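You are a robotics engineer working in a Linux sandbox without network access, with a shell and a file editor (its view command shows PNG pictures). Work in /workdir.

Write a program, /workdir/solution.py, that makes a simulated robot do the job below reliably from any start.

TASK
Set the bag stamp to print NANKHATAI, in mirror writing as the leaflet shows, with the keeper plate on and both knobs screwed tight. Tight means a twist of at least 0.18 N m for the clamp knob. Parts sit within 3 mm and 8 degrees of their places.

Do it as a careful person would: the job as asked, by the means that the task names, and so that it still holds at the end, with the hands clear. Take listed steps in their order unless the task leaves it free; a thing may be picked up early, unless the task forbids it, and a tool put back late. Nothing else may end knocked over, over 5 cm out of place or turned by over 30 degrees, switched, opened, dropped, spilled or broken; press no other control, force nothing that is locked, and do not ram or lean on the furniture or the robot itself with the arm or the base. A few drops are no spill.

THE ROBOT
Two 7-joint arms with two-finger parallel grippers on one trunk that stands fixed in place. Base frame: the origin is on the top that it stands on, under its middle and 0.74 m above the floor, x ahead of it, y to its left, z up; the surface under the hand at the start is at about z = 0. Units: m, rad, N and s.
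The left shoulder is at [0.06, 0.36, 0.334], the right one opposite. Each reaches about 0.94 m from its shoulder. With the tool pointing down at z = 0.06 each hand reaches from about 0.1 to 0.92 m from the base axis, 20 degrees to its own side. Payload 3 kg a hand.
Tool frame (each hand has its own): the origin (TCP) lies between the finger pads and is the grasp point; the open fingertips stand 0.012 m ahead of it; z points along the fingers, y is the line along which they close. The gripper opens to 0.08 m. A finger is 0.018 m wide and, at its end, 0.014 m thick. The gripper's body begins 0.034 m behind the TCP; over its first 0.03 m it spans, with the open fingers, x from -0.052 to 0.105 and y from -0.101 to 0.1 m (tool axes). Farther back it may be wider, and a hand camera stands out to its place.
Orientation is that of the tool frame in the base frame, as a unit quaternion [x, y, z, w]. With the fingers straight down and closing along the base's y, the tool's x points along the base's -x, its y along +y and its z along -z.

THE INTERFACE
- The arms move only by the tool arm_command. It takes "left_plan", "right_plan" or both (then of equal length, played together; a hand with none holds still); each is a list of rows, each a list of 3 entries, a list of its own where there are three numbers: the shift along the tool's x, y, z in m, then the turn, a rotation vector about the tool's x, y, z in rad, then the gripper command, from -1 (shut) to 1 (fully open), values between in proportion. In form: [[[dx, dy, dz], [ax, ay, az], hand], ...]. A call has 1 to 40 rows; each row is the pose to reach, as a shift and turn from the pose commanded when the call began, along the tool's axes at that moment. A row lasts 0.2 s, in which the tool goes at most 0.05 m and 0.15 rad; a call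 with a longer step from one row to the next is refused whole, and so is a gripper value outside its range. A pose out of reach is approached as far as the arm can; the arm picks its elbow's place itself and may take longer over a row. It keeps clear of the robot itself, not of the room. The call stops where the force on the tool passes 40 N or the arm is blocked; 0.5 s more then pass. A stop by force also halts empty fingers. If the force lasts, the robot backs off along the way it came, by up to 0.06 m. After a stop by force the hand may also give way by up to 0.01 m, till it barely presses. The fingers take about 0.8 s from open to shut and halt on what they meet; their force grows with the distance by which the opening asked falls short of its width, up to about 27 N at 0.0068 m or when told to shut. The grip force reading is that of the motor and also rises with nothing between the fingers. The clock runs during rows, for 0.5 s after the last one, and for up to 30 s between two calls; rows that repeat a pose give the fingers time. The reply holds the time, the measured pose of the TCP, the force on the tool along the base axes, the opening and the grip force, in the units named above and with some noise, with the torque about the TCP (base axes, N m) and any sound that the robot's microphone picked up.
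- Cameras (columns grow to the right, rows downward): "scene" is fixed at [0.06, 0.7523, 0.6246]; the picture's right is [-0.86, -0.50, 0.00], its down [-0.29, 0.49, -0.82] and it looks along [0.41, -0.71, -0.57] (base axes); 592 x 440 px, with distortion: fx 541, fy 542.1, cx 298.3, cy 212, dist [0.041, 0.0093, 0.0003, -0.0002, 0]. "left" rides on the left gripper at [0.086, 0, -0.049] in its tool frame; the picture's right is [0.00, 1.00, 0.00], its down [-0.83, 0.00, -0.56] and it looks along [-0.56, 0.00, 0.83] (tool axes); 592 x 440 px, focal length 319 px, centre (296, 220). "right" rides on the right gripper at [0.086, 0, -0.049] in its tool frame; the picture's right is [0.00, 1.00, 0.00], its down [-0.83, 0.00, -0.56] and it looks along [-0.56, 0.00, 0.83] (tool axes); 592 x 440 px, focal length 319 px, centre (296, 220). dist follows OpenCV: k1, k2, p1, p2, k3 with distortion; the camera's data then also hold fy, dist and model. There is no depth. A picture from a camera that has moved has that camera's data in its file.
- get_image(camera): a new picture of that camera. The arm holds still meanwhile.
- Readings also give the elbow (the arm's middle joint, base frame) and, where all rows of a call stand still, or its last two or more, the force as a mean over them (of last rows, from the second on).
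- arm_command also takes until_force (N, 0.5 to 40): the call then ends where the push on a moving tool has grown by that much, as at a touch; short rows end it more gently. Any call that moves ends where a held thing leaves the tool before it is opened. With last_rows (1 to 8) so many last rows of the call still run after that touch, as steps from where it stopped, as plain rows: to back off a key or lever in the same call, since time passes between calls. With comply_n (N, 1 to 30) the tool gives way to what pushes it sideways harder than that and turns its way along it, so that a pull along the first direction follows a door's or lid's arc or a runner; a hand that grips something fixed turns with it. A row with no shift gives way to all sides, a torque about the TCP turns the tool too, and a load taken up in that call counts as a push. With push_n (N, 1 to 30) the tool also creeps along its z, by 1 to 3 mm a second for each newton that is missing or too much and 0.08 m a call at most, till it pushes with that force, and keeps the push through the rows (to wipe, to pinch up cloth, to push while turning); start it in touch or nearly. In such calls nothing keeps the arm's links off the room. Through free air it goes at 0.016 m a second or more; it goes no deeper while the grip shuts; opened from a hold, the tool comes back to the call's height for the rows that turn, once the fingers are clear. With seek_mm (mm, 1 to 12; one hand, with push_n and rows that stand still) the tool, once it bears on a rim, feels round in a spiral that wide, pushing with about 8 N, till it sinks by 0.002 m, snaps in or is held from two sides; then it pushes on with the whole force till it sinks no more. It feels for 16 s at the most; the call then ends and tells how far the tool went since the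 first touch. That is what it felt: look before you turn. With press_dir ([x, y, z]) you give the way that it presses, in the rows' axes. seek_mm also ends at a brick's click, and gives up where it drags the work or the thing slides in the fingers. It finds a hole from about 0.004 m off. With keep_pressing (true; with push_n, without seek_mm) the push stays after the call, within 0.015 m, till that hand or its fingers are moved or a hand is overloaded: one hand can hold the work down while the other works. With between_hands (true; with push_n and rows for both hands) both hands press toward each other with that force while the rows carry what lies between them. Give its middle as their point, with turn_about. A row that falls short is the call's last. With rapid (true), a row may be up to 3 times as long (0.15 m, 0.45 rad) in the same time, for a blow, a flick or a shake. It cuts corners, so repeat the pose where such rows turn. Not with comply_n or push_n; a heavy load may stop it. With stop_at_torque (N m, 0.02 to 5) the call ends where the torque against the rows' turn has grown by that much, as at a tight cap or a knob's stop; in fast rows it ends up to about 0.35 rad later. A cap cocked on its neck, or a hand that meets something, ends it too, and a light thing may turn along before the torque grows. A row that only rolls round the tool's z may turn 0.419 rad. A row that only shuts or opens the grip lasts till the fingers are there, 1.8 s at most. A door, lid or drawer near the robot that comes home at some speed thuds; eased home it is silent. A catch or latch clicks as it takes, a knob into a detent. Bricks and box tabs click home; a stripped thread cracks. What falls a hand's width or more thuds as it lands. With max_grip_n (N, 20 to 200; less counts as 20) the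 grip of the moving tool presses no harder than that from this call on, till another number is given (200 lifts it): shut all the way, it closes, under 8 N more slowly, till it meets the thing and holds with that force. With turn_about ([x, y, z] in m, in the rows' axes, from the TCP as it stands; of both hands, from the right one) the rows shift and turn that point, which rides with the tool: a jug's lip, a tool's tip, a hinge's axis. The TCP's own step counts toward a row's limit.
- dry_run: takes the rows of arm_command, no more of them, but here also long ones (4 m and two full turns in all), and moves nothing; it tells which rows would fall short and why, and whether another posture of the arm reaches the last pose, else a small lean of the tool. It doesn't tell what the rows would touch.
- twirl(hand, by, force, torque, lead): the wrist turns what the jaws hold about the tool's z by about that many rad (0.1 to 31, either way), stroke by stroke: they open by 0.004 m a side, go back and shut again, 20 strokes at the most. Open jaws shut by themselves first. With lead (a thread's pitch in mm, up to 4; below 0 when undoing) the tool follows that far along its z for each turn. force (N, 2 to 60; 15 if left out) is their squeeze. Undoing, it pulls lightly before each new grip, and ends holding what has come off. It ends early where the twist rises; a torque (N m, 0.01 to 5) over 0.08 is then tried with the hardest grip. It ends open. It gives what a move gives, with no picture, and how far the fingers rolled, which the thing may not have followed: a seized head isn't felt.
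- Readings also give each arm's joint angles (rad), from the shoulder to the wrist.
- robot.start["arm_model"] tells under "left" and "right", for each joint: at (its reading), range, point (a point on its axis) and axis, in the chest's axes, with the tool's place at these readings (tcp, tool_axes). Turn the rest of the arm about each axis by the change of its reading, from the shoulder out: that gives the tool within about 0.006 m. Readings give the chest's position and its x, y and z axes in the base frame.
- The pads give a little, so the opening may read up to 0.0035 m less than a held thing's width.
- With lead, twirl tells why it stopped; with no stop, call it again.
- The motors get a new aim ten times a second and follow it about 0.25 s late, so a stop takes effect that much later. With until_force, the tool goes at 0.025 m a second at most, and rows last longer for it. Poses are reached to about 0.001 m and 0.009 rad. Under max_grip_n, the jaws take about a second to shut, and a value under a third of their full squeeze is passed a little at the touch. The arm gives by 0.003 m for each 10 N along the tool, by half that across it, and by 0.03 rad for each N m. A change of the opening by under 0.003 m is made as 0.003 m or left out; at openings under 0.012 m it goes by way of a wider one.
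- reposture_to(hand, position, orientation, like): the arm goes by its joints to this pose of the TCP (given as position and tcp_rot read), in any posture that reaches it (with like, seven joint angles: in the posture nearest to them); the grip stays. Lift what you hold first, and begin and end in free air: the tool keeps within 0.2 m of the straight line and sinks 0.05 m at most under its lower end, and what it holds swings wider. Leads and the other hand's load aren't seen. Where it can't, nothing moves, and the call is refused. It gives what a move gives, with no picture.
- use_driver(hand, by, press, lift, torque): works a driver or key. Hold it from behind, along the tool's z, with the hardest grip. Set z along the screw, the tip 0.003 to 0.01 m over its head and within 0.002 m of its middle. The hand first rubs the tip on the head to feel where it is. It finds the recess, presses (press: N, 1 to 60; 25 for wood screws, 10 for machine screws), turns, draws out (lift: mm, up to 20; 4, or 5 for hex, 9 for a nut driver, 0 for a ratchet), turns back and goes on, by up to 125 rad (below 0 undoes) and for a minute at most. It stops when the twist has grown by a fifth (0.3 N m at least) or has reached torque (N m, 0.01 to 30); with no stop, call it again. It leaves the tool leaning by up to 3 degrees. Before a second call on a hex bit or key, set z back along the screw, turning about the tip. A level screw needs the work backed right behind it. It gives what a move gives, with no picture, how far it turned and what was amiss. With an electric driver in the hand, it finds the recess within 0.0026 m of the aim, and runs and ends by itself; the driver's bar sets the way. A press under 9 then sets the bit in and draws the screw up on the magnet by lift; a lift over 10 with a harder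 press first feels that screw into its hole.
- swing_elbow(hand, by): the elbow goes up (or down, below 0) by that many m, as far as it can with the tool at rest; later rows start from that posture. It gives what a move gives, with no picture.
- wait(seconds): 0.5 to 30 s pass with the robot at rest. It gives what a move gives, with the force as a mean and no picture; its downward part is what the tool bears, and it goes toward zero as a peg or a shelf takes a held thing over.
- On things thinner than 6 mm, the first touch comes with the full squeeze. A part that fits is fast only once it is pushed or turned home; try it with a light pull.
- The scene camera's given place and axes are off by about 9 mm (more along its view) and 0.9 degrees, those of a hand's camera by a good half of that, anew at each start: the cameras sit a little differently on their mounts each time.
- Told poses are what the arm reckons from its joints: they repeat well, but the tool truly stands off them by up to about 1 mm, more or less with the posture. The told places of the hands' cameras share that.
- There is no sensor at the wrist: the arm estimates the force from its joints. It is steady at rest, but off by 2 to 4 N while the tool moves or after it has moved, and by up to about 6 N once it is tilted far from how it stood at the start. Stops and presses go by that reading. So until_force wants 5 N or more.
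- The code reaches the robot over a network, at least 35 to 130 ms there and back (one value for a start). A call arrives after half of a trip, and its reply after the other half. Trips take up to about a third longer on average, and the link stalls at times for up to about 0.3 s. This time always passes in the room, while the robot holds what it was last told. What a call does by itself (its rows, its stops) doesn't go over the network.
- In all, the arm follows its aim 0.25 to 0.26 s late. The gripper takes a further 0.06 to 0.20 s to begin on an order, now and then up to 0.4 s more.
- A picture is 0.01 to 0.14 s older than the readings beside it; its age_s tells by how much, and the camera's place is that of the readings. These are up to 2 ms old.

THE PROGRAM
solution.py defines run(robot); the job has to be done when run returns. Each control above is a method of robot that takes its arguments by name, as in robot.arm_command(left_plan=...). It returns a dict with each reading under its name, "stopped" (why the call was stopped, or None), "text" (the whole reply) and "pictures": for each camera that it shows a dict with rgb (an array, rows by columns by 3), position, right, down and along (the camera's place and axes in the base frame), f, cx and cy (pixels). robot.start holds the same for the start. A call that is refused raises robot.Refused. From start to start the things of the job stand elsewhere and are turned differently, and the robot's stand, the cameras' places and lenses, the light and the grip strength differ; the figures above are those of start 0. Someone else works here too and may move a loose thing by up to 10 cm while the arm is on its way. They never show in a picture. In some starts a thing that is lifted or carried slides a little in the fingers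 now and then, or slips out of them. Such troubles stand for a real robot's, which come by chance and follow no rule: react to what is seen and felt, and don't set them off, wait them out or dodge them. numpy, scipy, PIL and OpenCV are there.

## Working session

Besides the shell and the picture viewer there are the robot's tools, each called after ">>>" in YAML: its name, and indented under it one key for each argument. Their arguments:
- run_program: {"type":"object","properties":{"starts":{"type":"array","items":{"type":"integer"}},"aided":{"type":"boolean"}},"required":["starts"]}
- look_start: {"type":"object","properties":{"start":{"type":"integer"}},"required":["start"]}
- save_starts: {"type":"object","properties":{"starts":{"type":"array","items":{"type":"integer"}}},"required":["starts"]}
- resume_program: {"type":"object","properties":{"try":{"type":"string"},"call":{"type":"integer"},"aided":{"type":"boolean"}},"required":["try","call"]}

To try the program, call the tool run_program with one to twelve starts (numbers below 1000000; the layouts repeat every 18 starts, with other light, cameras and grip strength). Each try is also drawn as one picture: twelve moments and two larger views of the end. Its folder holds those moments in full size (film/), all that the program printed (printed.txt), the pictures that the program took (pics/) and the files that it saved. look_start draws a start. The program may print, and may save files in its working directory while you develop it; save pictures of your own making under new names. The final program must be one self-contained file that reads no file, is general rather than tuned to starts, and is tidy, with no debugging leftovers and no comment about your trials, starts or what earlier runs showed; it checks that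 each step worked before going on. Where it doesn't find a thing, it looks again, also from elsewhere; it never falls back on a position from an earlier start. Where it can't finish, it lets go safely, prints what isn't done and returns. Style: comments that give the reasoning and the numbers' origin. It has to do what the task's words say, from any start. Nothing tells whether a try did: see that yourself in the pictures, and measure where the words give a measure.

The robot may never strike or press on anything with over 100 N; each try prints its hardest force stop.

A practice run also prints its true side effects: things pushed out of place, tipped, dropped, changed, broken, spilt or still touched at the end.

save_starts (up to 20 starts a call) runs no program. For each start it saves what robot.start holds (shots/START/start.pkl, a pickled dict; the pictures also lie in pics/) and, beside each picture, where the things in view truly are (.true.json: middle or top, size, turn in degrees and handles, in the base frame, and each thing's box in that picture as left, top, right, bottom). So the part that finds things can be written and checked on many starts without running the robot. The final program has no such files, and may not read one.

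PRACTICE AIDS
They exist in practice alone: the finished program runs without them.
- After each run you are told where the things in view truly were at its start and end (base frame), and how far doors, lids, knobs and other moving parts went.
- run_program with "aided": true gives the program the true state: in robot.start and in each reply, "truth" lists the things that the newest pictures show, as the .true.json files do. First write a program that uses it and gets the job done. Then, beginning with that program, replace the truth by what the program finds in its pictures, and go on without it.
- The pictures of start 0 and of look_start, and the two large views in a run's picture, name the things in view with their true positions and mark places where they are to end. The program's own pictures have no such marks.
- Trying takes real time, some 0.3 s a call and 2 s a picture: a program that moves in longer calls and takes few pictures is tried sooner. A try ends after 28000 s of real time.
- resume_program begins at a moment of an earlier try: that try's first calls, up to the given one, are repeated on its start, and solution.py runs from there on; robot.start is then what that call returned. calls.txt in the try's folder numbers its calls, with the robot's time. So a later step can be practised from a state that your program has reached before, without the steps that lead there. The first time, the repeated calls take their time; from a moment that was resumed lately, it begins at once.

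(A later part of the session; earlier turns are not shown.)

```bash
cd /workdir; cat dev/p1_motion.py
```

```text
import itertools
from collections import defaultdict
from dataclasses import dataclass, field, replace

import cv2
import numpy as np
from scipy import ndimage
from scipy.spatial.transform import Rotation

MM = 1e-3
DEG = np.pi / 180


class Trouble(Exception):
    """A step did not work out; the caller looks again and retries, or gives up."""


# ----------------------------------------------------------------------------------------------
# Poses and boxes
# ----------------------------------------------------------------------------------------------

def rot(axis, angle):
    """Rotation matrices about the x (0), y (1) or z (2) axis, for one angle or an array."""
    angle = np.asarray(angle, float)
    i, j = (axis + 1) % 3, (axis + 2) % 3
    R = np.zeros(angle.shape + (3, 3))
    R[..., axis, axis] = 1
    R[..., i, i] = R[..., j, j] = np.cos(angle)
    R[..., j, i] = np.sin(angle)
    R[..., i, j] = -R[..., j, i]
    return R


def pose(p=(0, 0, 0), R=np.eye(3)):
    """4 x 4 poses from positions and rotation matrices."""
    p, R = np.asarray(p, float), np.asarray(R, float)
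    T = np.zeros(np.broadcast_shapes(p.shape[:-1], R.shape[:-2]) + (4, 4))
    T[..., :3, :3], T[..., :3, 3], T[..., 3, 3] = R, p, 1
    return T


def shift(x=0.0, y=0.0, z=0.0):
    return pose((x, y, z))


def spin(axis, angle):
    return pose(R=rot(axis, angle))


def flat(x, y, z, yaw):
    return pose((x, y, z), rot(2, yaw))


def twist(v):
    """The pose for six numbers: a shift and a rotation vector."""
    return pose(v[:3], cv2.Rodrigues(np.asarray(v[3:6], float))[0])


def rotvec(R):
    return Rotation.from_matrix(R[..., :3, :3]).as_rotvec()


def inv(T):
    return np.linalg.inv(T)


def carry(T, points):
    """Points given in the frame T, in the frame that T is given in."""
    return np.asarray(points, float) @ T[:3, :3].T + T[:3, 3]


def norm(v):
    return np.linalg.norm(v, axis=-1)


def apart(A, B):
    """Distance and angle between two poses."""
    return norm(A[:3, 3] - B[:3, 3]), norm(rotvec(inv(A) @ B))


def between(A, B, part):
    """The pose that part of the way from A to B."""
    return shift(*(B - A)[:3, 3] * part) @ A @ twist(np.r_[0, 0, 0, rotvec(inv(A) @ B) * part])


def yaw_of(T):
    return np.arctan2(T[1, 0], T[0, 0])


def wrap(angle):
    return (angle + np.pi) % (2 * np.pi) - np.pi


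DOWN = spin(1, np.pi)  # the tool with its fingers straight down, its camera nearest the robot


@dataclass
class Boxes:
    """A set of oriented boxes: the poses of their middles and their half sizes."""
    T: np.ndarray
    half: np.ndarray

    @staticmethod
    def mm(*spans):
        """Boxes from (x0, x1, y0, y1, z0, z1) in millimetres."""
        s = np.array(spans, float).reshape(-1, 3, 2) * MM
        return Boxes(pose(s.mean(2)), np.abs(s[..., 1] - s[..., 0]) / 2)

    def at(self, T):
        """The boxes carried to one pose, or copies of them at each of several."""
        moved = np.reshape(T, (-1, 1, 4, 4)) @ self.T
        return Boxes(moved.reshape(-1, 4, 4), np.tile(self.half, (len(moved), 1)))

    def __add__(self, other):
        return Boxes(np.concatenate([self.T, other.T]), np.concatenate([self.half, other.half]))

    def __getitem__(self, which):
        return Boxes(self.T[which], self.half[which])

    def grown(self, by):
        return Boxes(self.T, self.half + by)

    def near(self, point, within):
        return self[norm(np.maximum(np.abs(self.local(point)) - self.half, 0)) < within]

    @property
    def corners(self):
        """The eight corners of each box: (boxes, 8, 3)."""
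        own = self.half[:, None] * np.array(list(itertools.product((-1, 1), repeat=3)))
        return own @ self.T[:, :3, :3].swapaxes(1, 2) + self.T[:, None, :3, 3]

    def local(self, points):
        """Points in the axes of every box: (points, boxes, 3)."""
        R, c = self.T[:, :3, :3], self.T[:, :3, 3]
        return np.tensordot(points, R, ([-1], [1])) - np.einsum("bi,bij->bj", c, R)

    def distance(self, points):
        """From each point to the nearest box; below zero inside one."""
        d = np.abs(self.local(points)) - self.half
        return (norm(np.maximum(d, 0)) + np.minimum(d.max(-1), 0)).min(-1, initial=1.0)

    def gaps(self, other, enough=0.03):
        """From each box to the nearest of the others, by separating axes, up to `enough`."""
        out = np.full(len(self.T), enough)
        beyond = np.maximum(np.abs(other.local(self.T[:, :3, 3])) - other.half, 0)
        i, j = np.nonzero(norm(beyond) < norm(self.half)[:, None] + enough)
        A, B = self.T[i, :3, :3].swapaxes(1, 2), other.T[j, :3, :3].swapaxes(1, 2)
        crossed = np.cross(A[:, :, None], B[:, None]).reshape(-1, 9, 3)
        axes = np.concatenate([A, B, crossed / np.maximum(norm(crossed), 1e-6)[..., None]], 1)
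        reach = (np.abs(axes @ A.swapaxes(1, 2)) @ self.half[i, :, None]
                 + np.abs(axes @ B.swapaxes(1, 2)) @ other.half[j, :, None])
        gap = (np.abs(axes @ (self.T[i, :3, 3:] - other.T[j, :3, 3:])) - reach)[..., 0]
        np.minimum.at(out, i, np.where(norm(axes) > 0.5, gap, -1).max(1, initial=-1))
        return out

    def hide(self, eye, points):
        """Which points have a box between them and the eye."""
        a, b = self.local(eye[None]), self.local(points)
        d = np.where(np.abs(b - a) < 1e-9, 1e-9, b - a)
        t0, t1 = (-self.half - a) / d, (self.half - a) / d
        enter, leave = np.minimum(t0, t1).max(-1), np.maximum(t0, t1).min(-1)
        return ((enter < leave) & (leave > 0) & (enter < 1)).any(1)


NOTHING = Boxes(np.zeros((0, 4, 4)), np.zeros((0, 3)))
TABLE = Boxes.mm((-500, 1500, -1500, 1500, -200, 0))
CLUTTER = Boxes.mm((100, 1500, -1500, 1500, 0, 35))     # where a block may have been put unseen


# ----------------------------------------------------------------------------------------------
# The arms
# ----------------------------------------------------------------------------------------------

# The hand in tool axes: the spans that the robot's description gives, split into palm, rear box,
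# camera stalk and camera as one hand's camera shows the other hand.
PALM = (Boxes.mm((-22, 22, -102, 102, -64, -34), (-32, 32, -104, 104, -150, -64),
                 (-52, -20, -19, 19, -85, -46), (30, 95, -7, 7, -100, -66))
        + Boxes.mm((-15, 15, -15, 15, -15, 15)).at(shift(0.1, 0, -0.067) @ spin(1, -34 * DEG)))

# Links, from arm_model: shoulder to elbow, elbow to wrist and wrist to TCP, each in its own axes.
UPPER_ARM, FOREARM, WRIST = np.array([[0.0825, 0, 0.316], [-0.0825, 0, 0.384], [-0.088, 0, 0.207]])

# Balls that cover the right arm's links: the joint whose frame carries each, its middle and its
# radius in mm. The left arm is the mirror image.
BALLS = np.array([
    (0, -10, 0, -290, 85), (0, 0, 0, -200, 65), (0, 0, 0, -120, 68), (1, 0, -65, 0, 68),
    (1, 0, 65, 0, 68), (2, 0, 0, 100, 72), (2, 0, 0, 190, 66), (3, 45, 30, 270, 66),
    (4, 0, 52, 0, 62), (4, 0, -52, 0, 62), (4, -82, 0, 90, 66), (4, -82, 0, 170, 62),
    (5, 0, 60, -150, 48), (5, 0, 85, -80, 42), (5, 0, 75, 0, 58), (5, 0, 0, 0, 58),
    (7, 0, 0, -225, 58), (7, 0, 0, -175, 52), (7, 0, 0, -130, 50)], float)
FIRST_FREE_BALL = 6   # the ones before it belong to the column, which stands on the table
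HAND_BALLS = np.array([(0, y, z, 31) for y in (-75, -25, 25, 75) for z in (-60, -110)]
                      + [(100, 0, -67, 17), (-32, 0, -65, 22), (0, 0, 0, 15)], float) * MM


def fingers(opening):
    """The two fingers: a tip 18 mm wide and 15 mm thick, and a stem that bends outward."""
    h = opening / 2 / MM
    return Boxes.mm(*[(-x, x, s * (h + y0), s * (h + y1), z0, z1) for s in (-1, 1)
                      for x, y0, y1, z0, z1 in ((9, 0, 15, -10, 12), (10, 5, 21, -17, -10),
                                                (11, 10, 27, -34, -17))])


def hand_gap(poses, opening, obstacles, enough=0.03):
    """The least room round the hand at each pose."""
    hand = PALM + fingers(opening)
    return hand.at(np.array(poses)).gaps(obstacles, enough).reshape(-1, len(hand.T)).min(1)


class Chain:
    """One arm's kinematics. Its joints turn about z, y, z, y, z, y, z; the left one's z are reversed."""

    def __init__(self, model, chest):
        self.shoulder = np.add(chest, model["point"][0])
        side = np.sign(model["axis"][0][2])
        self.sign = np.array([side, 1, side, 1, side, 1, side])
        self.low, self.high = np.array(model["range"]).T

    def frames(self, q):
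        """The frames of the column and of the seven links, the last at the TCP: (8, ..., 4, 4)."""
        u = np.asarray(q) * self.sign
        out = [pose(self.shoulder, rot(2, np.zeros(u.shape[:-1])))]
        for k in range(7):
            link = {3: UPPER_ARM, 4: FOREARM, 6: WRIST}.get(k, (0, 0, 0))
            out.append(out[-1] @ pose(link, rot(2 - k % 2, u[..., k])))
        return np.array(out)

    def tool(self, q):
        return self.frames(q)[7]

    def balls(self, q):
        """Middles and radii of the balls round the links, then of those round the hand."""
        F = self.frames(np.reshape(q, (-1, 7)))
        joint = np.r_[BALLS[:, 0].astype(int), [7] * len(HAND_BALLS)]
        ball = np.vstack([BALLS[:, 1:] * MM, HAND_BALLS]) * [1, self.sign[0], 1, 1]
        middles = np.einsum("bnij,bj->nbi", F[joint, :, :3, :3], ball[:, :3])
        return middles + F[joint, :, :3, 3].swapaxes(0, 1), ball[:, 3]

    def solve(self, T, count=150):
        """All postures that reach T: the last joint is stepped through, the rest follow from it."""
        u7 = np.linspace(self.low[6], self.high[6], count) * self.sign[6]
        R6 = T[:3, :3] @ rot(2, -u7)
        wrist = T[:3, 3] - R6 @ WRIST - self.shoulder
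        bend = np.arctan2(UPPER_ARM[0], UPPER_ARM[2]) - np.arctan2(FOREARM[0], FOREARM[2])
        a, b = norm(UPPER_ARM), norm(FOREARM)
        out = []
        with np.errstate(invalid="ignore", divide="ignore"):
            u4 = bend + np.arccos((norm(wrist) ** 2 - a * a - b * b) / (2 * a * b))
            seen4 = rot(1, -u4) @ UPPER_ARM + FOREARM       # the wrist in the forearm's axes
            seen6 = np.einsum("nji,nj->ni", R6, wrist)      # and in those of the sixth link
            first = np.arcsin(-seen6[:, 1] / seen4[:, 0])
            for u5 in (first, wrap(np.pi - first)):
                u6 = (np.arctan2(seen4[:, 0] * np.cos(u5), seen4[:, 2])
                      - np.arctan2(seen6[:, 0], seen6[:, 2]))
                R3 = R6 @ rot(1, -u6) @ rot(2, -u5) @ rot(1, -u4)
                for s in (1, -1):
                    out.append(np.stack([np.arctan2(s * R3[:, 1, 2], s * R3[:, 0, 2]),
                                         s * np.arccos(R3[:, 2, 2]),
                                         np.arctan2(s * R3[:, 2, 1], -s * R3[:, 2, 0]),
                                         u4, u5, wrap(u6), u7], 1))
            q = np.vstack(out) * self.sign
            return q[self.slack(q) > 0.04]

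    def follow(self, q, A, B):
        """Takes postures from pose A to B by the least joint motion; tells which ones get there."""
        distance, angle = apart(A, B)
        count = int(max(distance / 0.04, angle / 0.3)) + 1
        for k in np.r_[np.arange(1, count + 1) / count, 1, 1]:
            F, T = self.frames(q), between(A, B, k)
            axes = np.stack([F[j + 1, :, :3, 2 - j % 2] * self.sign[j] for j in range(7)], 2)
            arms = (F[7, :, :3, 3] - F[1:, :, :3, 3]).transpose(1, 2, 0)
            J = np.concatenate([np.cross(axes, arms, axis=1), axes], 1)
            error = np.c_[T[:3, 3] - F[7, :, :3, 3], rotvec(T @ inv(F[7]))]
            Jt = J.swapaxes(1, 2)
            q = q + (Jt @ np.linalg.solve(J @ Jt + 1e-4 * np.eye(6), error[..., None]))[..., 0]
        return q, (norm(error) < 0.003) & (self.slack(q) > 0.02)

    def slack(self, q):
        """How far the tightest joint is from its end, in rad."""
        return np.minimum(q - self.low, self.high - q).min(-1)


class Arm:
    """Plans and makes one arm's moves. `scene` gives what stands in the way."""

    def __init__(self, robot, name, scene):
        self.robot, self.name, self.scene = robot, name, scene
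        self.chain = Chain(robot.start["arm_model"][name], robot.start["chest position"])
        self.other = None
        self.opening = 0.08     # as commanded
        self.load = NOTHING     # what the hand holds, in tool axes
        self.read(robot.start)
        self.aim = self.T       # as commanded: rows count from here

    def read(self, reply):
        get = lambda key: np.array(reply[f"{self.name}_{key}"], float)
        self.T = pose(get("position"), Rotation.from_quat(get("tcp_rot")).as_matrix())
        self.q, self.force = get("joint angles"), get("wrist_force")
        self.width = float(get("grip_width"))
        return reply

    # Planning

    def link_gap(self, q, obstacles):
        """The least room between the links and the obstacles, the other arm and the own column.

        The robot keeps a margin to itself and refuses postures within it: some 10 mm between these
        balls of the two arms, 18 mm between wrist and column and 30 mm between hand and column.
        """
        middles, radii = self.chain.balls(q)
        free = slice(FIRST_FREE_BALL, len(BALLS))
        room = (obstacles.distance(middles[:, free]) - radii[free]).min(1)
        theirs, _ = self.other.chain.balls(self.other.q)
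        across = (norm(middles[:, FIRST_FREE_BALL:, None] - theirs[0]) - radii
                  - np.where(np.arange(len(radii)) < 3, 0.03, 0.01))
        room = np.minimum(room, (across - radii[FIRST_FREE_BALL:, None]).min((1, 2)))
        wrist, column = slice(12, None), slice(0, FIRST_FREE_BALL + 1)
        own = norm(middles[:, wrist, None] - middles[:, None, column]) - radii[column]
        margins = np.where(np.arange(len(radii)) < len(BALLS), 0.018, 0.03)
        return np.minimum(room, (own - (radii + margins)[wrist, None]).min((1, 2)))

    def postures(self, poses, obstacles):
        """Postures for the first pose from which the others follow without a jump, with costs.

        The cost grows near a joint's end, near the stretched arm, near things and with the elbow
        low; the sum is taken at the worst of the poses.
        """
        start = q = self.chain.solve(poses[0])
        cost = np.zeros(len(q))
        for k, T in enumerate(poses):
            if k and len(q):
                q, followed = self.chain.follow(q, poses[k - 1], T)
                start, q, cost = start[followed], q[followed], cost[followed]
            if not len(q):
                break
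            room = self.link_gap(q, obstacles)
            here = (8 * np.maximum(0.35 - self.chain.slack(q), 0) + 3 * np.maximum(1.0 - q[:, 3], 0)
                    + 60 * np.maximum(0.035 - room, 0) + np.abs(q[:, [2, 4]]) @ [0.25, 0.5]
                    + 4 * np.maximum(0.5 - self.chain.frames(q)[4, :, 2, 3], 0))
            keep = room > 0.003
            start, q, cost = start[keep], q[keep], np.maximum(cost, here)[keep]
        return start, cost

    def effort(self, poses, obstacles):
        """The cost of the best posture for these poses; infinite if there is none."""
        return self.ranked(poses, obstacles)[1].min(initial=np.inf)

    def ranked(self, poses, obstacles):
        """The same postures, best first, counting also the way to them."""
        q, cost = self.postures(poses, obstacles)
        way = np.abs(q - self.q)
        cost = cost + (0.5 if len(self.load.T) else 0.25) * way[:, :6].sum(1) + 0.1 * way[:, 6]
        order = np.argsort(cost)
        return q[order], cost[order]

    def path_room(self, q, obstacles):
        """Room at each posture of a path, for links, hand and load."""
        poses = self.chain.tool(q)
        room = np.minimum(self.link_gap(q, obstacles) + 0.01,
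                          hand_gap(poses, max(self.opening, self.width), obstacles))
        if len(self.load.T):
            gaps = self.load.at(poses).gaps(obstacles)
            room = np.minimum(room, gaps.reshape(len(q), -1).min(1))
        return room

    def route(self, goal, obstacles, wander):
        """Postures to pass on the way to the goal, joined by straight moves of the joints; or None."""
        ends = np.array([self.q, goal])
        end_room, end_points = self.path_room(ends, obstacles), self.chain.tool(ends)[:, :3, 3]

        def free(a, b):
            # 20 mm of room are asked on the way, less only where an end itself has less.
            q = np.linspace(a, b, int(np.abs(b - a).max() / 0.03) + 2)
            away = norm(self.chain.tool(q)[:, None, :3, 3] - end_points)
            asked = np.minimum((end_room - 0.002 + 0.15 * away).min(1), 0.02)
            return (self.path_room(q, obstacles) >= asked).all()

        def moved(q, point):
            T = self.chain.tool(q)
            (there,), (followed,) = self.chain.follow(q[None], T, pose(point, T[:3, :3]))
            return there if followed else q

        def shortened(path):
            k = next((k for k in range(len(path) - 1, 1, -1) if free(path[0], path[k])), 1)
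            return path[k:k + 1] + (shortened(path[k:]) if k < len(path) - 1 else [])

        if free(self.q, goal):
            return [goal]
        # A straight move of the joints makes the tool sag, so the way is drawn up to a level line.
        # The tool turns all along it, or only at the beginning, or only at the end.
        for turned, by, ahead in itertools.product((np.linspace(0, 1, 5), [0, 1, 1, 1, 1], [0, 0, 0, 0, 1]),
                                                   (0.01, 0.05, 0.1, 0.17), (0, 0.06)):
            points = np.linspace(*end_points, 5) + np.outer([0, 0.7, 1, 0.7, 0], [ahead, 0, 0]) + [0, 0, by]
            path = [self.q, *map(moved, self.q + np.outer(turned, goal - self.q), points), goal]
            if all(map(free, path, path[1:])):
                return shortened(path)
        # Failing that, two trees of random postures grow from the ends until they meet.
        random = np.random.default_rng(0)
        trees = [[[end]] + [[end, up] for up in (moved(end, point + [0, 0, by]) for by in (0.05, 0.12))
                            if free(end, up)] for end, point in zip(ends, end_points)]
        for attempt in range(300 if wander else 0):
            mine, theirs = trees[attempt % 2], trees[1 - attempt % 2]
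            part = random.uniform()
            wish = self.q + part * (goal - self.q) + random.normal(0, 0.5, 7)
            wish = moved(np.clip(wish, self.chain.low + 0.1, self.chain.high - 0.1),
                         np.array([1 - part, part]) @ end_points + random.normal([0, 0, 0.1], 0.06))
            branch = min(mine, key=lambda path: norm(path[-1] - wish))
            if free(branch[-1], wish):
                mine.append(branch + [wish])
                meets = min(theirs, key=lambda path: norm(path[-1] - wish))
                if free(wish, meets[-1]):
                    return shortened((mine[-1] + meets[::-1])[::-1 if attempt % 2 else 1])
        return None

    def ways(self, poses, may_wander=True):
        """Routes to the first pose in up to three unlike postures, the direct ones first."""
        obstacles = self.scene.obstacles()
        found, goals = self.ranked(poses, obstacles)[0], []
        while len(found) and len(goals) < 3:
            goals.append(found[0])
            found = found[np.abs(found - found[0]).max(1) > 0.4]
        for wander, k in itertools.product((False, True)[:1 + may_wander], range(len(goals))):
            path = goals[k] is not None and self.route(goals[k], obstacles + CLUTTER, wander)
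            if path:
                log("route", k, wander, len(path)) if k or wander else 0  # DEBUG
                goals[k] = None
                yield path

    # Moving

    def command(self, control, **arguments):
        try:
            return self.read(getattr(self.robot, control)(**arguments))
        except self.robot.Refused as refusal:
            raise Trouble(f"the {self.name} arm refuses {control}: {refusal}")

    def reposture(self, q):
        """Goes straight in the joints, in legs that keep near enough to a straight move of the tool
        for reposture_to; with a load it also minds how the tool tilts."""
        poses = self.chain.tool(np.linspace(self.q, q, 13))
        direct = np.array([between(poses[0], poses[-1], part) for part in np.linspace(0, 1, 13)])
        if (norm((poses - direct)[:, :3, 3]).max() < 0.12
                and poses[:, 2, 3].min() > direct[:, 2, 3].min() - 0.03
                and (norm((poses - direct)[:, 2, :3]).max() < 10 * DEG or not len(self.load.T))):
            T = poses[-1]
            try:
                reply = self.command("reposture_to", hand=self.name, position=T[:3, 3].tolist(), like=q.tolist(),
                                     orientation=Rotation.from_matrix(T[:3, :3]).as_quat().tolist())
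            except Trouble:
                if np.abs(q - self.q).max() < 0.3:
                    raise
            else:
                if self.arrive(T) and not reply["stopped"]:
                    return
                raise Trouble(f"the {self.name} arm was stopped on its way: {reply['stopped']}")
        self.reposture((self.q + q) / 2)
        self.reposture(q)

    def arrive(self, T):
        """Notes the commanded pose: T if the tool got there, else where the tool stands."""
        distance, angle = apart(self.T, T)
        there = distance < 0.003 and angle < 0.03
        self.aim = T if there else self.T
        return there

    def go(self, poses):
        """Travels to the first pose, in a posture that also suits the others."""
        for path in self.ways(poses):
            for q in path:
                self.reposture(q)
            if len(poses) == 1 or self.reaches(poses[1:]):
                return
        raise Trouble(f"the {self.name} arm finds no way to {poses[0][:3, 3].round(3)}")

    def rows(self, poses):
        hand = float(np.clip(self.opening / 0.04 - 1, -1, 1))
        steps = inv(self.aim) @ np.array(poses)
        return [[S[:3, 3].tolist(), rotvec(S).tolist(), hand] for S in steps]

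    def reaches(self, poses):
        """Whether the robot itself finds these poses in reach from where the arm stands."""
        reply = self.robot.dry_run(**{f"{self.name}_plan": self.rows(poses)})
        return "fall short" not in reply["text"]

    def move(self, *targets, step=0.025, turn=0.12, rest=0, **options):
        """Moves the tool in straight lines. Returns why the call was stopped, or None."""
        poses = [self.aim]
        for T in targets:
            A, (distance, angle) = poses[-1], apart(poses[-1], T)
            count = max(1, int(np.ceil(max(distance / step, angle / turn))))
            poses += [between(A, T, k / count) for k in range(1, count + 1)]
        poses = poses[1:] + poses[-1:] * rest
        for first in range(0, len(poses), 40):
            part = poses[first:first + 40]
            reply = self.command("arm_command", **{f"{self.name}_plan": self.rows(part)}, **options)
            if reply["stopped"]:
                self.aim = self.T
                return reply["stopped"]
            if not self.arrive(part[-1]):
                log("SHORT", apart(self.T, part[-1]), self.q, [l for l in reply["text"].split("\n") if ": [" not in l])  # DEBUG
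                return "fell short"
        return None

    def glide(self, *targets, **options):
        """A move through free air, which nothing should stop."""
        stopped = self.move(*targets, **options)
        if stopped:
            raise Trouble(f"the {self.name} arm stopped: {stopped}")

    def grip(self, opening, **options):
        """Sets the fingers and returns the width they come to."""
        self.opening = opening
        self.move(self.aim, **options)
        return self.width

    def twist(self):
        """The torque on the tool about the vertical. A single reading is good to 0.07 N m, the mean
        of three seconds at rest to 0.01."""
        return self.command("wait", seconds=3)[f"{self.name}_ft_torque"][2]
```

```bash
cd /workdir; sed -n 1,330p dev/p2_vision.py
```

```text
# ----------------------------------------------------------------------------------------------
# Pictures
# ----------------------------------------------------------------------------------------------

# Where the hand camera is said to sit; its axes are the picture's right, down and along.
CAMERA_LEAN = 34.2 * DEG
MOUNT = shift(0.086, 0, -0.0485) @ spin(1, -CAMERA_LEAN) @ spin(2, np.pi / 2)


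def ramp(x, zero, one):
    return np.clip((x - zero) / (one - zero), 0, 1).astype(np.float32)


def blur(image, sigma):
    return cv2.GaussianBlur(image, (0, 0), sigma)


def sample(image, px):
    """The image at these (column, row) places, interpolated."""
    px = np.asarray(px, np.float32)
    grid = px.reshape(len(px), -1, 2)
    out = cv2.remap(image, grid, None, cv2.INTER_LINEAR, borderMode=cv2.BORDER_REPLICATE)
    return out.reshape(px.shape[:-1] + image.shape[2:])


def fixed(px):
    """Pixel places in sixteenths, as OpenCV draws them."""
    return np.clip(np.rint(px * 16), -1e6, 1e6).astype(np.int32)


def fill_hull(image, px, value):
    cv2.fillConvexPoly(image, cv2.convexHull(fixed(px)), value, shift=4)


class Camera:
    """What is learnt about a hand camera: where it really sits, and how it shows the table's wood."""

    def __init__(self):
        self.mount = MOUNT
        self.wood = None


class View:
    """A picture of a hand camera, with maps of how much each pixel looks like each material.

    The maps come from the ratios green/red and blue/green, counted from those of the wood, since
    ratios hardly change with shade. In logs, grey things lie at (0.21, 0.33), the green board at
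    (0.55, 0.09), brass at (-0.03, -0.75) and the blocks' cream at (0.10, 0.08). Sunlight shifts
    all of them by up to 0.07, so cream is counted from the wood close by.
    """

    def __init__(self, picture, camera, in_hand):
        self.camera, self.f = camera, picture["f"]
        self.centre = np.array([picture["cx"], picture["cy"]]) - 0.5
        axes = np.column_stack([picture[k] for k in ("right", "down", "along")])
        self.tool = pose(picture["position"], Rotation.from_matrix(axes).as_matrix()) @ inv(MOUNT)
        self.in_hand = in_hand.grown(0.001).at(self.tool)
        self.rgb = blur(picture["rgb"].astype(np.float32), 0.6) + 2
        self.size = np.array(self.rgb.shape[1::-1])
        r, g, b = np.log(blur(self.rgb, 0.6)).transpose(2, 0, 1)
        u, v = g - r, b - g
        if camera.wood is None:
            wood = (u < -0.1) & (u > -0.6) & (v < -0.2) & (v > -0.7)
            camera.wood = np.median(u[wood]), np.median(v[wood])
        u, v = u - camera.wood[0], v - camera.wood[1]
        red = ramp(u, -0.2, -0.6)
        wood = (np.abs(u) < 0.1) & (np.abs(v) < 0.15)
        light = g - np.median(g[wood] if wood.mean() > 0.03 else g)
        # An opening wider than a block takes the blocks off the wood.
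        filled = np.where(blur((u < -0.1).astype(np.float32), 2) > 0.03, 1, blur(u, 2))
        ground = ndimage.grey_opening(filled, 75).clip(-0.1, 0.04)
        grey = ramp(v, 0.08, 0.22) * ramp(u, 0.0, 0.1) * ramp(u, 0.46, 0.36)
        # Where red and cream blend, and where a block's side mirrors the wood in front of
        # something grey, the ratios are those of wood; both count as cream.
        pale = ramp(u - ground, 0.02, 0.06) * ramp(u + v, 0.46, 0.32)
        cream = np.maximum.reduce([pale, ndimage.grey_closing(blur(grey, 1), 61) - grey,
                                   ndimage.grey_dilation(red, 5) * ramp(u + v, 0.3, 0.15)])
        maps = {
            "wood": wood,
            "grey": grey,
            "dark": grey * ramp(light, -0.1, -0.4),
            "green": ramp(u - 0.62 * v, 0.15, 0.35) * ramp(u, 0.2, 0.4),
            "brass": ramp(v, -0.25, -0.55) * ramp(u, -0.35, -0.2),
            "pale": pale * ramp(g - ndimage.grey_opening(blur(g, 2), 75), 0.05, 0.15),
            "cream": cream * (1 - red),
            "red": red,
        }
        self.maps = {cue: np.uint8(255 * image) for cue, image in maps.items()}

    def amount(self, cue, px):
        """How much these places look like the material, from 0 to 1."""
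        return sample(self.maps[cue], px) / np.float32(255)

    @property
    def T(self):
        return self.tool @ self.camera.mount

    @property
    def eye(self):
        return self.T[:3, 3]

    def depth(self, points):
        return (points - self.eye) @ self.T[:3, 2]

    def project(self, points):
        T = self.T
        p = (points - T[:3, 3]) @ T[:3, :3]
        return p[..., :2] / np.maximum(p[..., 2:], 1e-3) * self.f + self.centre

    def on_plane(self, px, z):
        """Where the rays through these pixels meet the level z."""
        px = np.asarray(px, float)
        rays = np.concatenate([(px - self.centre) / self.f, np.ones_like(px[..., :1])], -1)
        rays = rays @ self.T[:3, :3].T
        return self.eye + rays * (z - self.eye[2]) / np.minimum(rays[..., 2:], -1e-3)

    def shows(self, points, hidden=NOTHING, margin=3):
        """Which points lie in the picture, and not behind the hand or those boxes."""
        px = self.project(points)
        inside = ((px > margin) & (px < self.size - 1 - margin)).all(-1)
        return inside & ~(self.in_hand + hidden).hide(self.eye, points)

    def steepness(self, point):
        """The sine of the angle at which the camera looks down on the point."""
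        return (self.eye[2] - point[2]) / norm(self.eye - point)


# ----------------------------------------------------------------------------------------------
# The shapes of the things, in mm as measured in calibrated pictures; z = 0 is their underside
# ----------------------------------------------------------------------------------------------

@dataclass
class Edges:
    """Points along a shape's edges.

    Each has the edge's direction, the normal of the face that it bounds, the normal of a face that
    must be turned away for it to count (or zero), and the map that is high on its face and low
    beside it ("" for any contrast).
    """
    points: np.ndarray
    along: np.ndarray
    normal: np.ndarray
    averted: np.ndarray
    cue: np.ndarray

    @staticmethod
    def line(a, b, normal, cue="", averted=(0, 0, 0), spacing=2.5):
        """From a to b, which runs counterclockwise round the face; corners are left out."""
        a, b = np.array(a, float), np.array(b, float)
        count = max(1, round(norm(b - a) / spacing))
        points = a + np.outer((np.arange(count) + 0.5) / count, b - a)
        each = lambda v: np.tile(np.array(v, float), (count, 1))
        return Edges(points * MM, each((b - a) / norm(b - a)), each(normal), each(averted),
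                     np.full(count, cue, object))

    @staticmethod
    def face(corners, cue="", spacing=2.5):
        """Round a flat face whose corners are given counterclockwise."""
        corners = np.array(corners, float)
        normal = np.cross(corners, np.roll(corners, -1, 0)).sum(0)
        return Edges.join(Edges.line(a, b, normal / norm(normal), cue, spacing=spacing)
                          for a, b in zip(corners, np.roll(corners, -1, 0)))

    @staticmethod
    def prism(outline, z0, z1, cue, spacing=2.5):
        """Where an upright prism of one colour stands out: its top or bottom edge, by the view."""
        lines, up = [], np.array([0, 0, 1.0])
        for a, b in zip(outline, np.roll(outline, -1, 0)):
            wall = np.cross(np.r_[b - a, 0], up) / norm(b - a)
            for p, q, z, normal, averted in ((a, b, z1, up, wall), (b, a, z1, wall, up),
                                             (a, b, z0, wall, -up)):
                lines.append(Edges.line((*p, z), (*q, z), normal, cue, averted, spacing))
        return Edges.join(lines)

    @staticmethod
    def join(parts):
        return Edges(*map(np.concatenate, zip(*(vars(part).values() for part in parts))))

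    def __add__(self, other):
        return Edges.join([self, other])

    def __getitem__(self, which):
        return Edges(*(values[which] for values in vars(self).values()))

    def at(self, T):
        directions = (v @ T[:3, :3].T for v in (self.along, self.normal, self.averted))
        return Edges(carry(T, self.points), *directions, self.cue)


@dataclass
class Shape:
    """Edges to fit, boxes to keep clear of, and convex parts to paint in the colour `cue`.

    A block also has its letter's outlines. `mark` is the point that a blob of colour gives away.
    """
    edges: Edges
    solid: Boxes
    cue: str = ""
    parts: list = field(default_factory=list)
    glyph: list = field(default_factory=list)
    mark: tuple = (0, 0, 0)

    @property
    def corners(self):
        return np.vstack(self.parts)

    def middle(self, T):
        return carry(T, self.solid.T[:, :3, 3].mean(0))

    def rest(self, T, level):
        """The pose T, raised or lowered till the shape touches that level."""
        return shift(z=level - carry(T, self.corners)[:, 2].min()) @ T


def oblong(x, y):
    return np.array([(-x, -y), (x, -y), (x, y), (-x, y)], float)


def circle(radius, count=24):
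    angles = np.arange(count) * 2 * np.pi / count
    return radius * np.c_[np.cos(angles), np.sin(angles)]


def raised(outline, z):
    return np.c_[outline, np.full(len(outline), z)]


def solid_of(*layers):
    """The corners of a convex part, from pairs of an outline and its height."""
    return np.vstack([raised(outline, z) for outline, z in layers]) * MM


WORD = "NANKHATAI"
TYPE_HEIGHT, BODY_TOP, FOOT_TOP = 31, 28, 10

# The mirrored letters as seen from above with their tops toward +y; holes run clockwise.
GLYPHS = {
    "N": [[(-6, -8), (-3.3, -8), (3.4, 1.8), (3.4, -8), (6, -8), (6, 8), (3.3, 8), (-3.4, -1.8),
           (-3.4, 8), (-6, 8)]],
    "A": [[(-6, -8), (-3.3, -8), (-2.2, -4), (2.2, -4), (3.3, -8), (6, -8), (6, -6.7), (1.3, 8),
           (-1.3, 8), (-6, -6.7)], [(-1.3, -1.4), (0, 2), (1.3, -1.4)]],
    "K": [[(-6, 5.3), (0.8, -0.3), (-6, -6), (-6, -8), (-3.3, -8), (3.4, -2.7), (3.4, -8), (6, -8),
           (6, 8), (3.4, 8), (3.4, 2.5), (-3.3, 8), (-6, 8)]],
    "H": [[(-6, -8), (-3.4, -8), (-3.4, -1.3), (3.4, -1.3), (3.4, -8), (6, -8), (6, 8), (3.4, 8),
           (3.4, 1.3), (-3.4, 1.3), (-3.4, 8), (-6, 8)]],
    "T": [[(-1.3, -8), (1.3, -8), (1.3, 5.5), (6, 5.5), (6, 8), (-6, 8), (-6, 5.5), (-1.3, 5.5)]],
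    "I": [oblong(1.3, 8)],
    "L": [[(-6, -8), (6, -8), (6, 8), (3.4, 8), (3.4, -5.5), (-6, -5.5)]],
    "E": [[(-6, -8), (6, -8), (6, 8), (-6, 8), (-6, 5.5), (3.4, 5.5), (3.4, 1.3), (-4, 1.3),
           (-4, -1.3), (3.4, -1.3), (3.4, -5.5), (-6, -5.5)]],
}
SAME_UPSIDE_DOWN = "NHI"
HALF_TURN = spin(2, np.pi)


def block_shape(glyph):
    """A block: a foot 14 x 24 with a chamfer below, a body 14 x 19 with a bevel, and the letter."""
    profile = [(-12, 1.5), (12, 1.5), (12, 10), (9.5, 10), (9.5, 27), (-9.5, 27), (-9.5, 10), (-12, 10)]
    half = Edges.face([(7, y, z) for y, z in profile])
    for y, z0, z1 in ((12, 1.5, 10), (9.5, 10, 27)):
        half += Edges.face([(7, y, z0), (-7, y, z0), (-7, y, z1), (7, y, z1)])
    for a, b, wall in (((7, 12, 10), (-7, 12, 10), (0, 1, 0)), ((7, 9.5, 27), (-7, 9.5, 27), (0, 1, 0)),
                       ((7, -9.5, 27), (7, 9.5, 27), (1, 0, 0))):
        half += Edges.line(a, b, (0, 0, 1), averted=wall)
    edges = half + half.at(HALF_TURN) + Edges.face(raised(oblong(5.5, 10.5)[::-1], 0))
    glyph = [np.array(outline, float) for outline in glyph]
    for outline in glyph:
        edges += Edges.prism(outline, BODY_TOP, TYPE_HEIGHT, "red", 2.0)
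    parts = [solid_of((oblong(5.5, 10.5), 0), (oblong(7, 12), 1.5), (oblong(7, 12), FOOT_TOP)),
             solid_of((oblong(7, 9.5), FOOT_TOP), (oblong(7, 9.5), 27), (oblong(6, 8.5), BODY_TOP))]
    solid = Boxes.mm((-7, 7, -12, 12, 0, FOOT_TOP), (-7, 7, -9.5, 9.5, FOOT_TOP, TYPE_HEIGHT))
    return Shape(edges, solid, "cream", parts, glyph, (0, 0, 0.0295))


BLOCKS = {letter: block_shape(glyph) for letter, glyph in GLYPHS.items()}
BLANK = block_shape([])     # a block whose letter is not known
BEVEL = Edges.face(raised(oblong(6, 8.5), BODY_TOP))    # its upper edge, which only shows close up

# A knob is a knurled disc with a threaded hole right through and a collar 2 mm high beneath.
KNOB_TOP, RIM, COLLAR, BORE = 12, circle(12.6), circle(7), circle(3.2, 12)
KNOB = Shape(Edges.join(Edges.face(raised(outline, z), spacing=2.0) for outline, z in (
                 (RIM, KNOB_TOP), (BORE, KNOB_TOP), (RIM[::-1], 2), (COLLAR[::-1], 0), (BORE[::-1], 0)))
             + Edges.join(Edges.line((*a, z), (*b, z), np.r_[a + b, 0] / norm(a + b), averted=(0, 0, up))
                          for a, b in zip(RIM, np.roll(RIM, -1, 0)) for z, up in ((2, -1), (KNOB_TOP, 1))),
             Boxes.mm((-12, 12, -5, 5, 0, KNOB_TOP)).at(spin(2, np.arange(4) * np.pi / 4)),
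             "dark", [solid_of((COLLAR, 0), (RIM, 2), (RIM, KNOB_TOP))], mark=(0, 0, 0.007))

# The holder has nine pockets 18 mm apart and 10 mm deep between bevelled dividers, and two studs.
HOLDER_TOP, POCKET_FLOOR, PITCH, STUD_X, STUD_TOP = 18, 8, 18, 115, 33
HOLDER = Shape(Edges.face(raised(oblong(133, 26), HOLDER_TOP), "grey", 3.0),
               Boxes.mm((-133, 133, -26, 26, 0, HOLDER_TOP),
                        *[(x - 3, x + 3, -3, 3, HOLDER_TOP, STUD_TOP) for x in (-STUD_X, STUD_X)]))
HOLLOW = Boxes.mm((-133, 133, -26, 26, 0, POCKET_FLOOR),      # the holder without its dividers
                  *[(x0 * s, x1 * s, y0 * s, y1 * s, 0, HOLDER_TOP) for s in (-1, 1)
                    for x0, x1, y0, y1 in ((-133, 133, 12.5, 26), (79.5, 133, -12.5, 12.5))])
DIVIDERS = Edges.join(Edges.line((x + dx, -10, z), (x + dx, 10, z), normal, spacing=4.0)
                      for x in (np.arange(8) - 3.5) * PITCH
                      for dx, z, normal in ((0.5, 18, (0, 0, 1)), (1.5, 17, (0.7, 0, 0.7))))
POCKETS = Shape(HOLDER.edges + DIVIDERS + DIVIDERS.at(HALF_TURN), HOLLOW)

PLATE_TOP = 4
PLATE = Shape(Edges.prism(oblong(133, 20.9), 0, PLATE_TOP, "brass", 3.0)
              + Edges.prism(oblong(80.3, 10.4)[::-1], 0, PLATE_TOP, "brass", 2.0),
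              Boxes.mm(*[(x0 * s, x1 * s, y0 * s, y1 * s, 0, PLATE_TOP) for s in (-1, 1)
                         for x0, x1, y0, y1 in ((-133, 133, 10.5, 21), (80.5, 133, -10.5, 10.5))]),
              "brass", [solid_of((oblong(133, 21), 0), (oblong(133, 21), PLATE_TOP))])
RESTS = Boxes.mm(*[(x - 5, x + 5, -30, 30, -12, 0) for x in (-70, 70)])   # under the plate at first

MAT = Shape(Edges.prism(oblong(110, 110), 0, 8, "grey", 5.0), Boxes.mm((-110, 110, -110, 110, 0, 8)))
BOARD = Shape(Edges.prism(oblong(140, 85), 0, 8, "green", 5.0), Boxes.mm((-140, 140, -85, 85, 0, 8)))

# The leaflet is an A3 sheet that leans back by 27 degrees from its foot line, which runs along y.
LEAFLET = Shape(Edges.face([(0, 210, 0), (0, -210, 0), (135, -210, 265), (135, 210, 265)], "grey", 5.0),
                Boxes.mm((0.5, 12, -211, 211, 0, 298)).at(spin(1, 27 * DEG))
                + Boxes.mm((70, 195, -211, 211, 0, 130)))


# ----------------------------------------------------------------------------------------------
# Fitting a shape's edges to pictures
# ----------------------------------------------------------------------------------------------

def find_edges(view, edges, T, reach, hidden):
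    """Looks up to `reach` pixels to both sides of each visible edge point for the edge.

    Returns the points' indices, the places found, the directions looked in, and how many points
    should have been visible. Far off, the material's map guides; close by, colour steps are sharper.
    """
    points = carry(T, edges.points)
```

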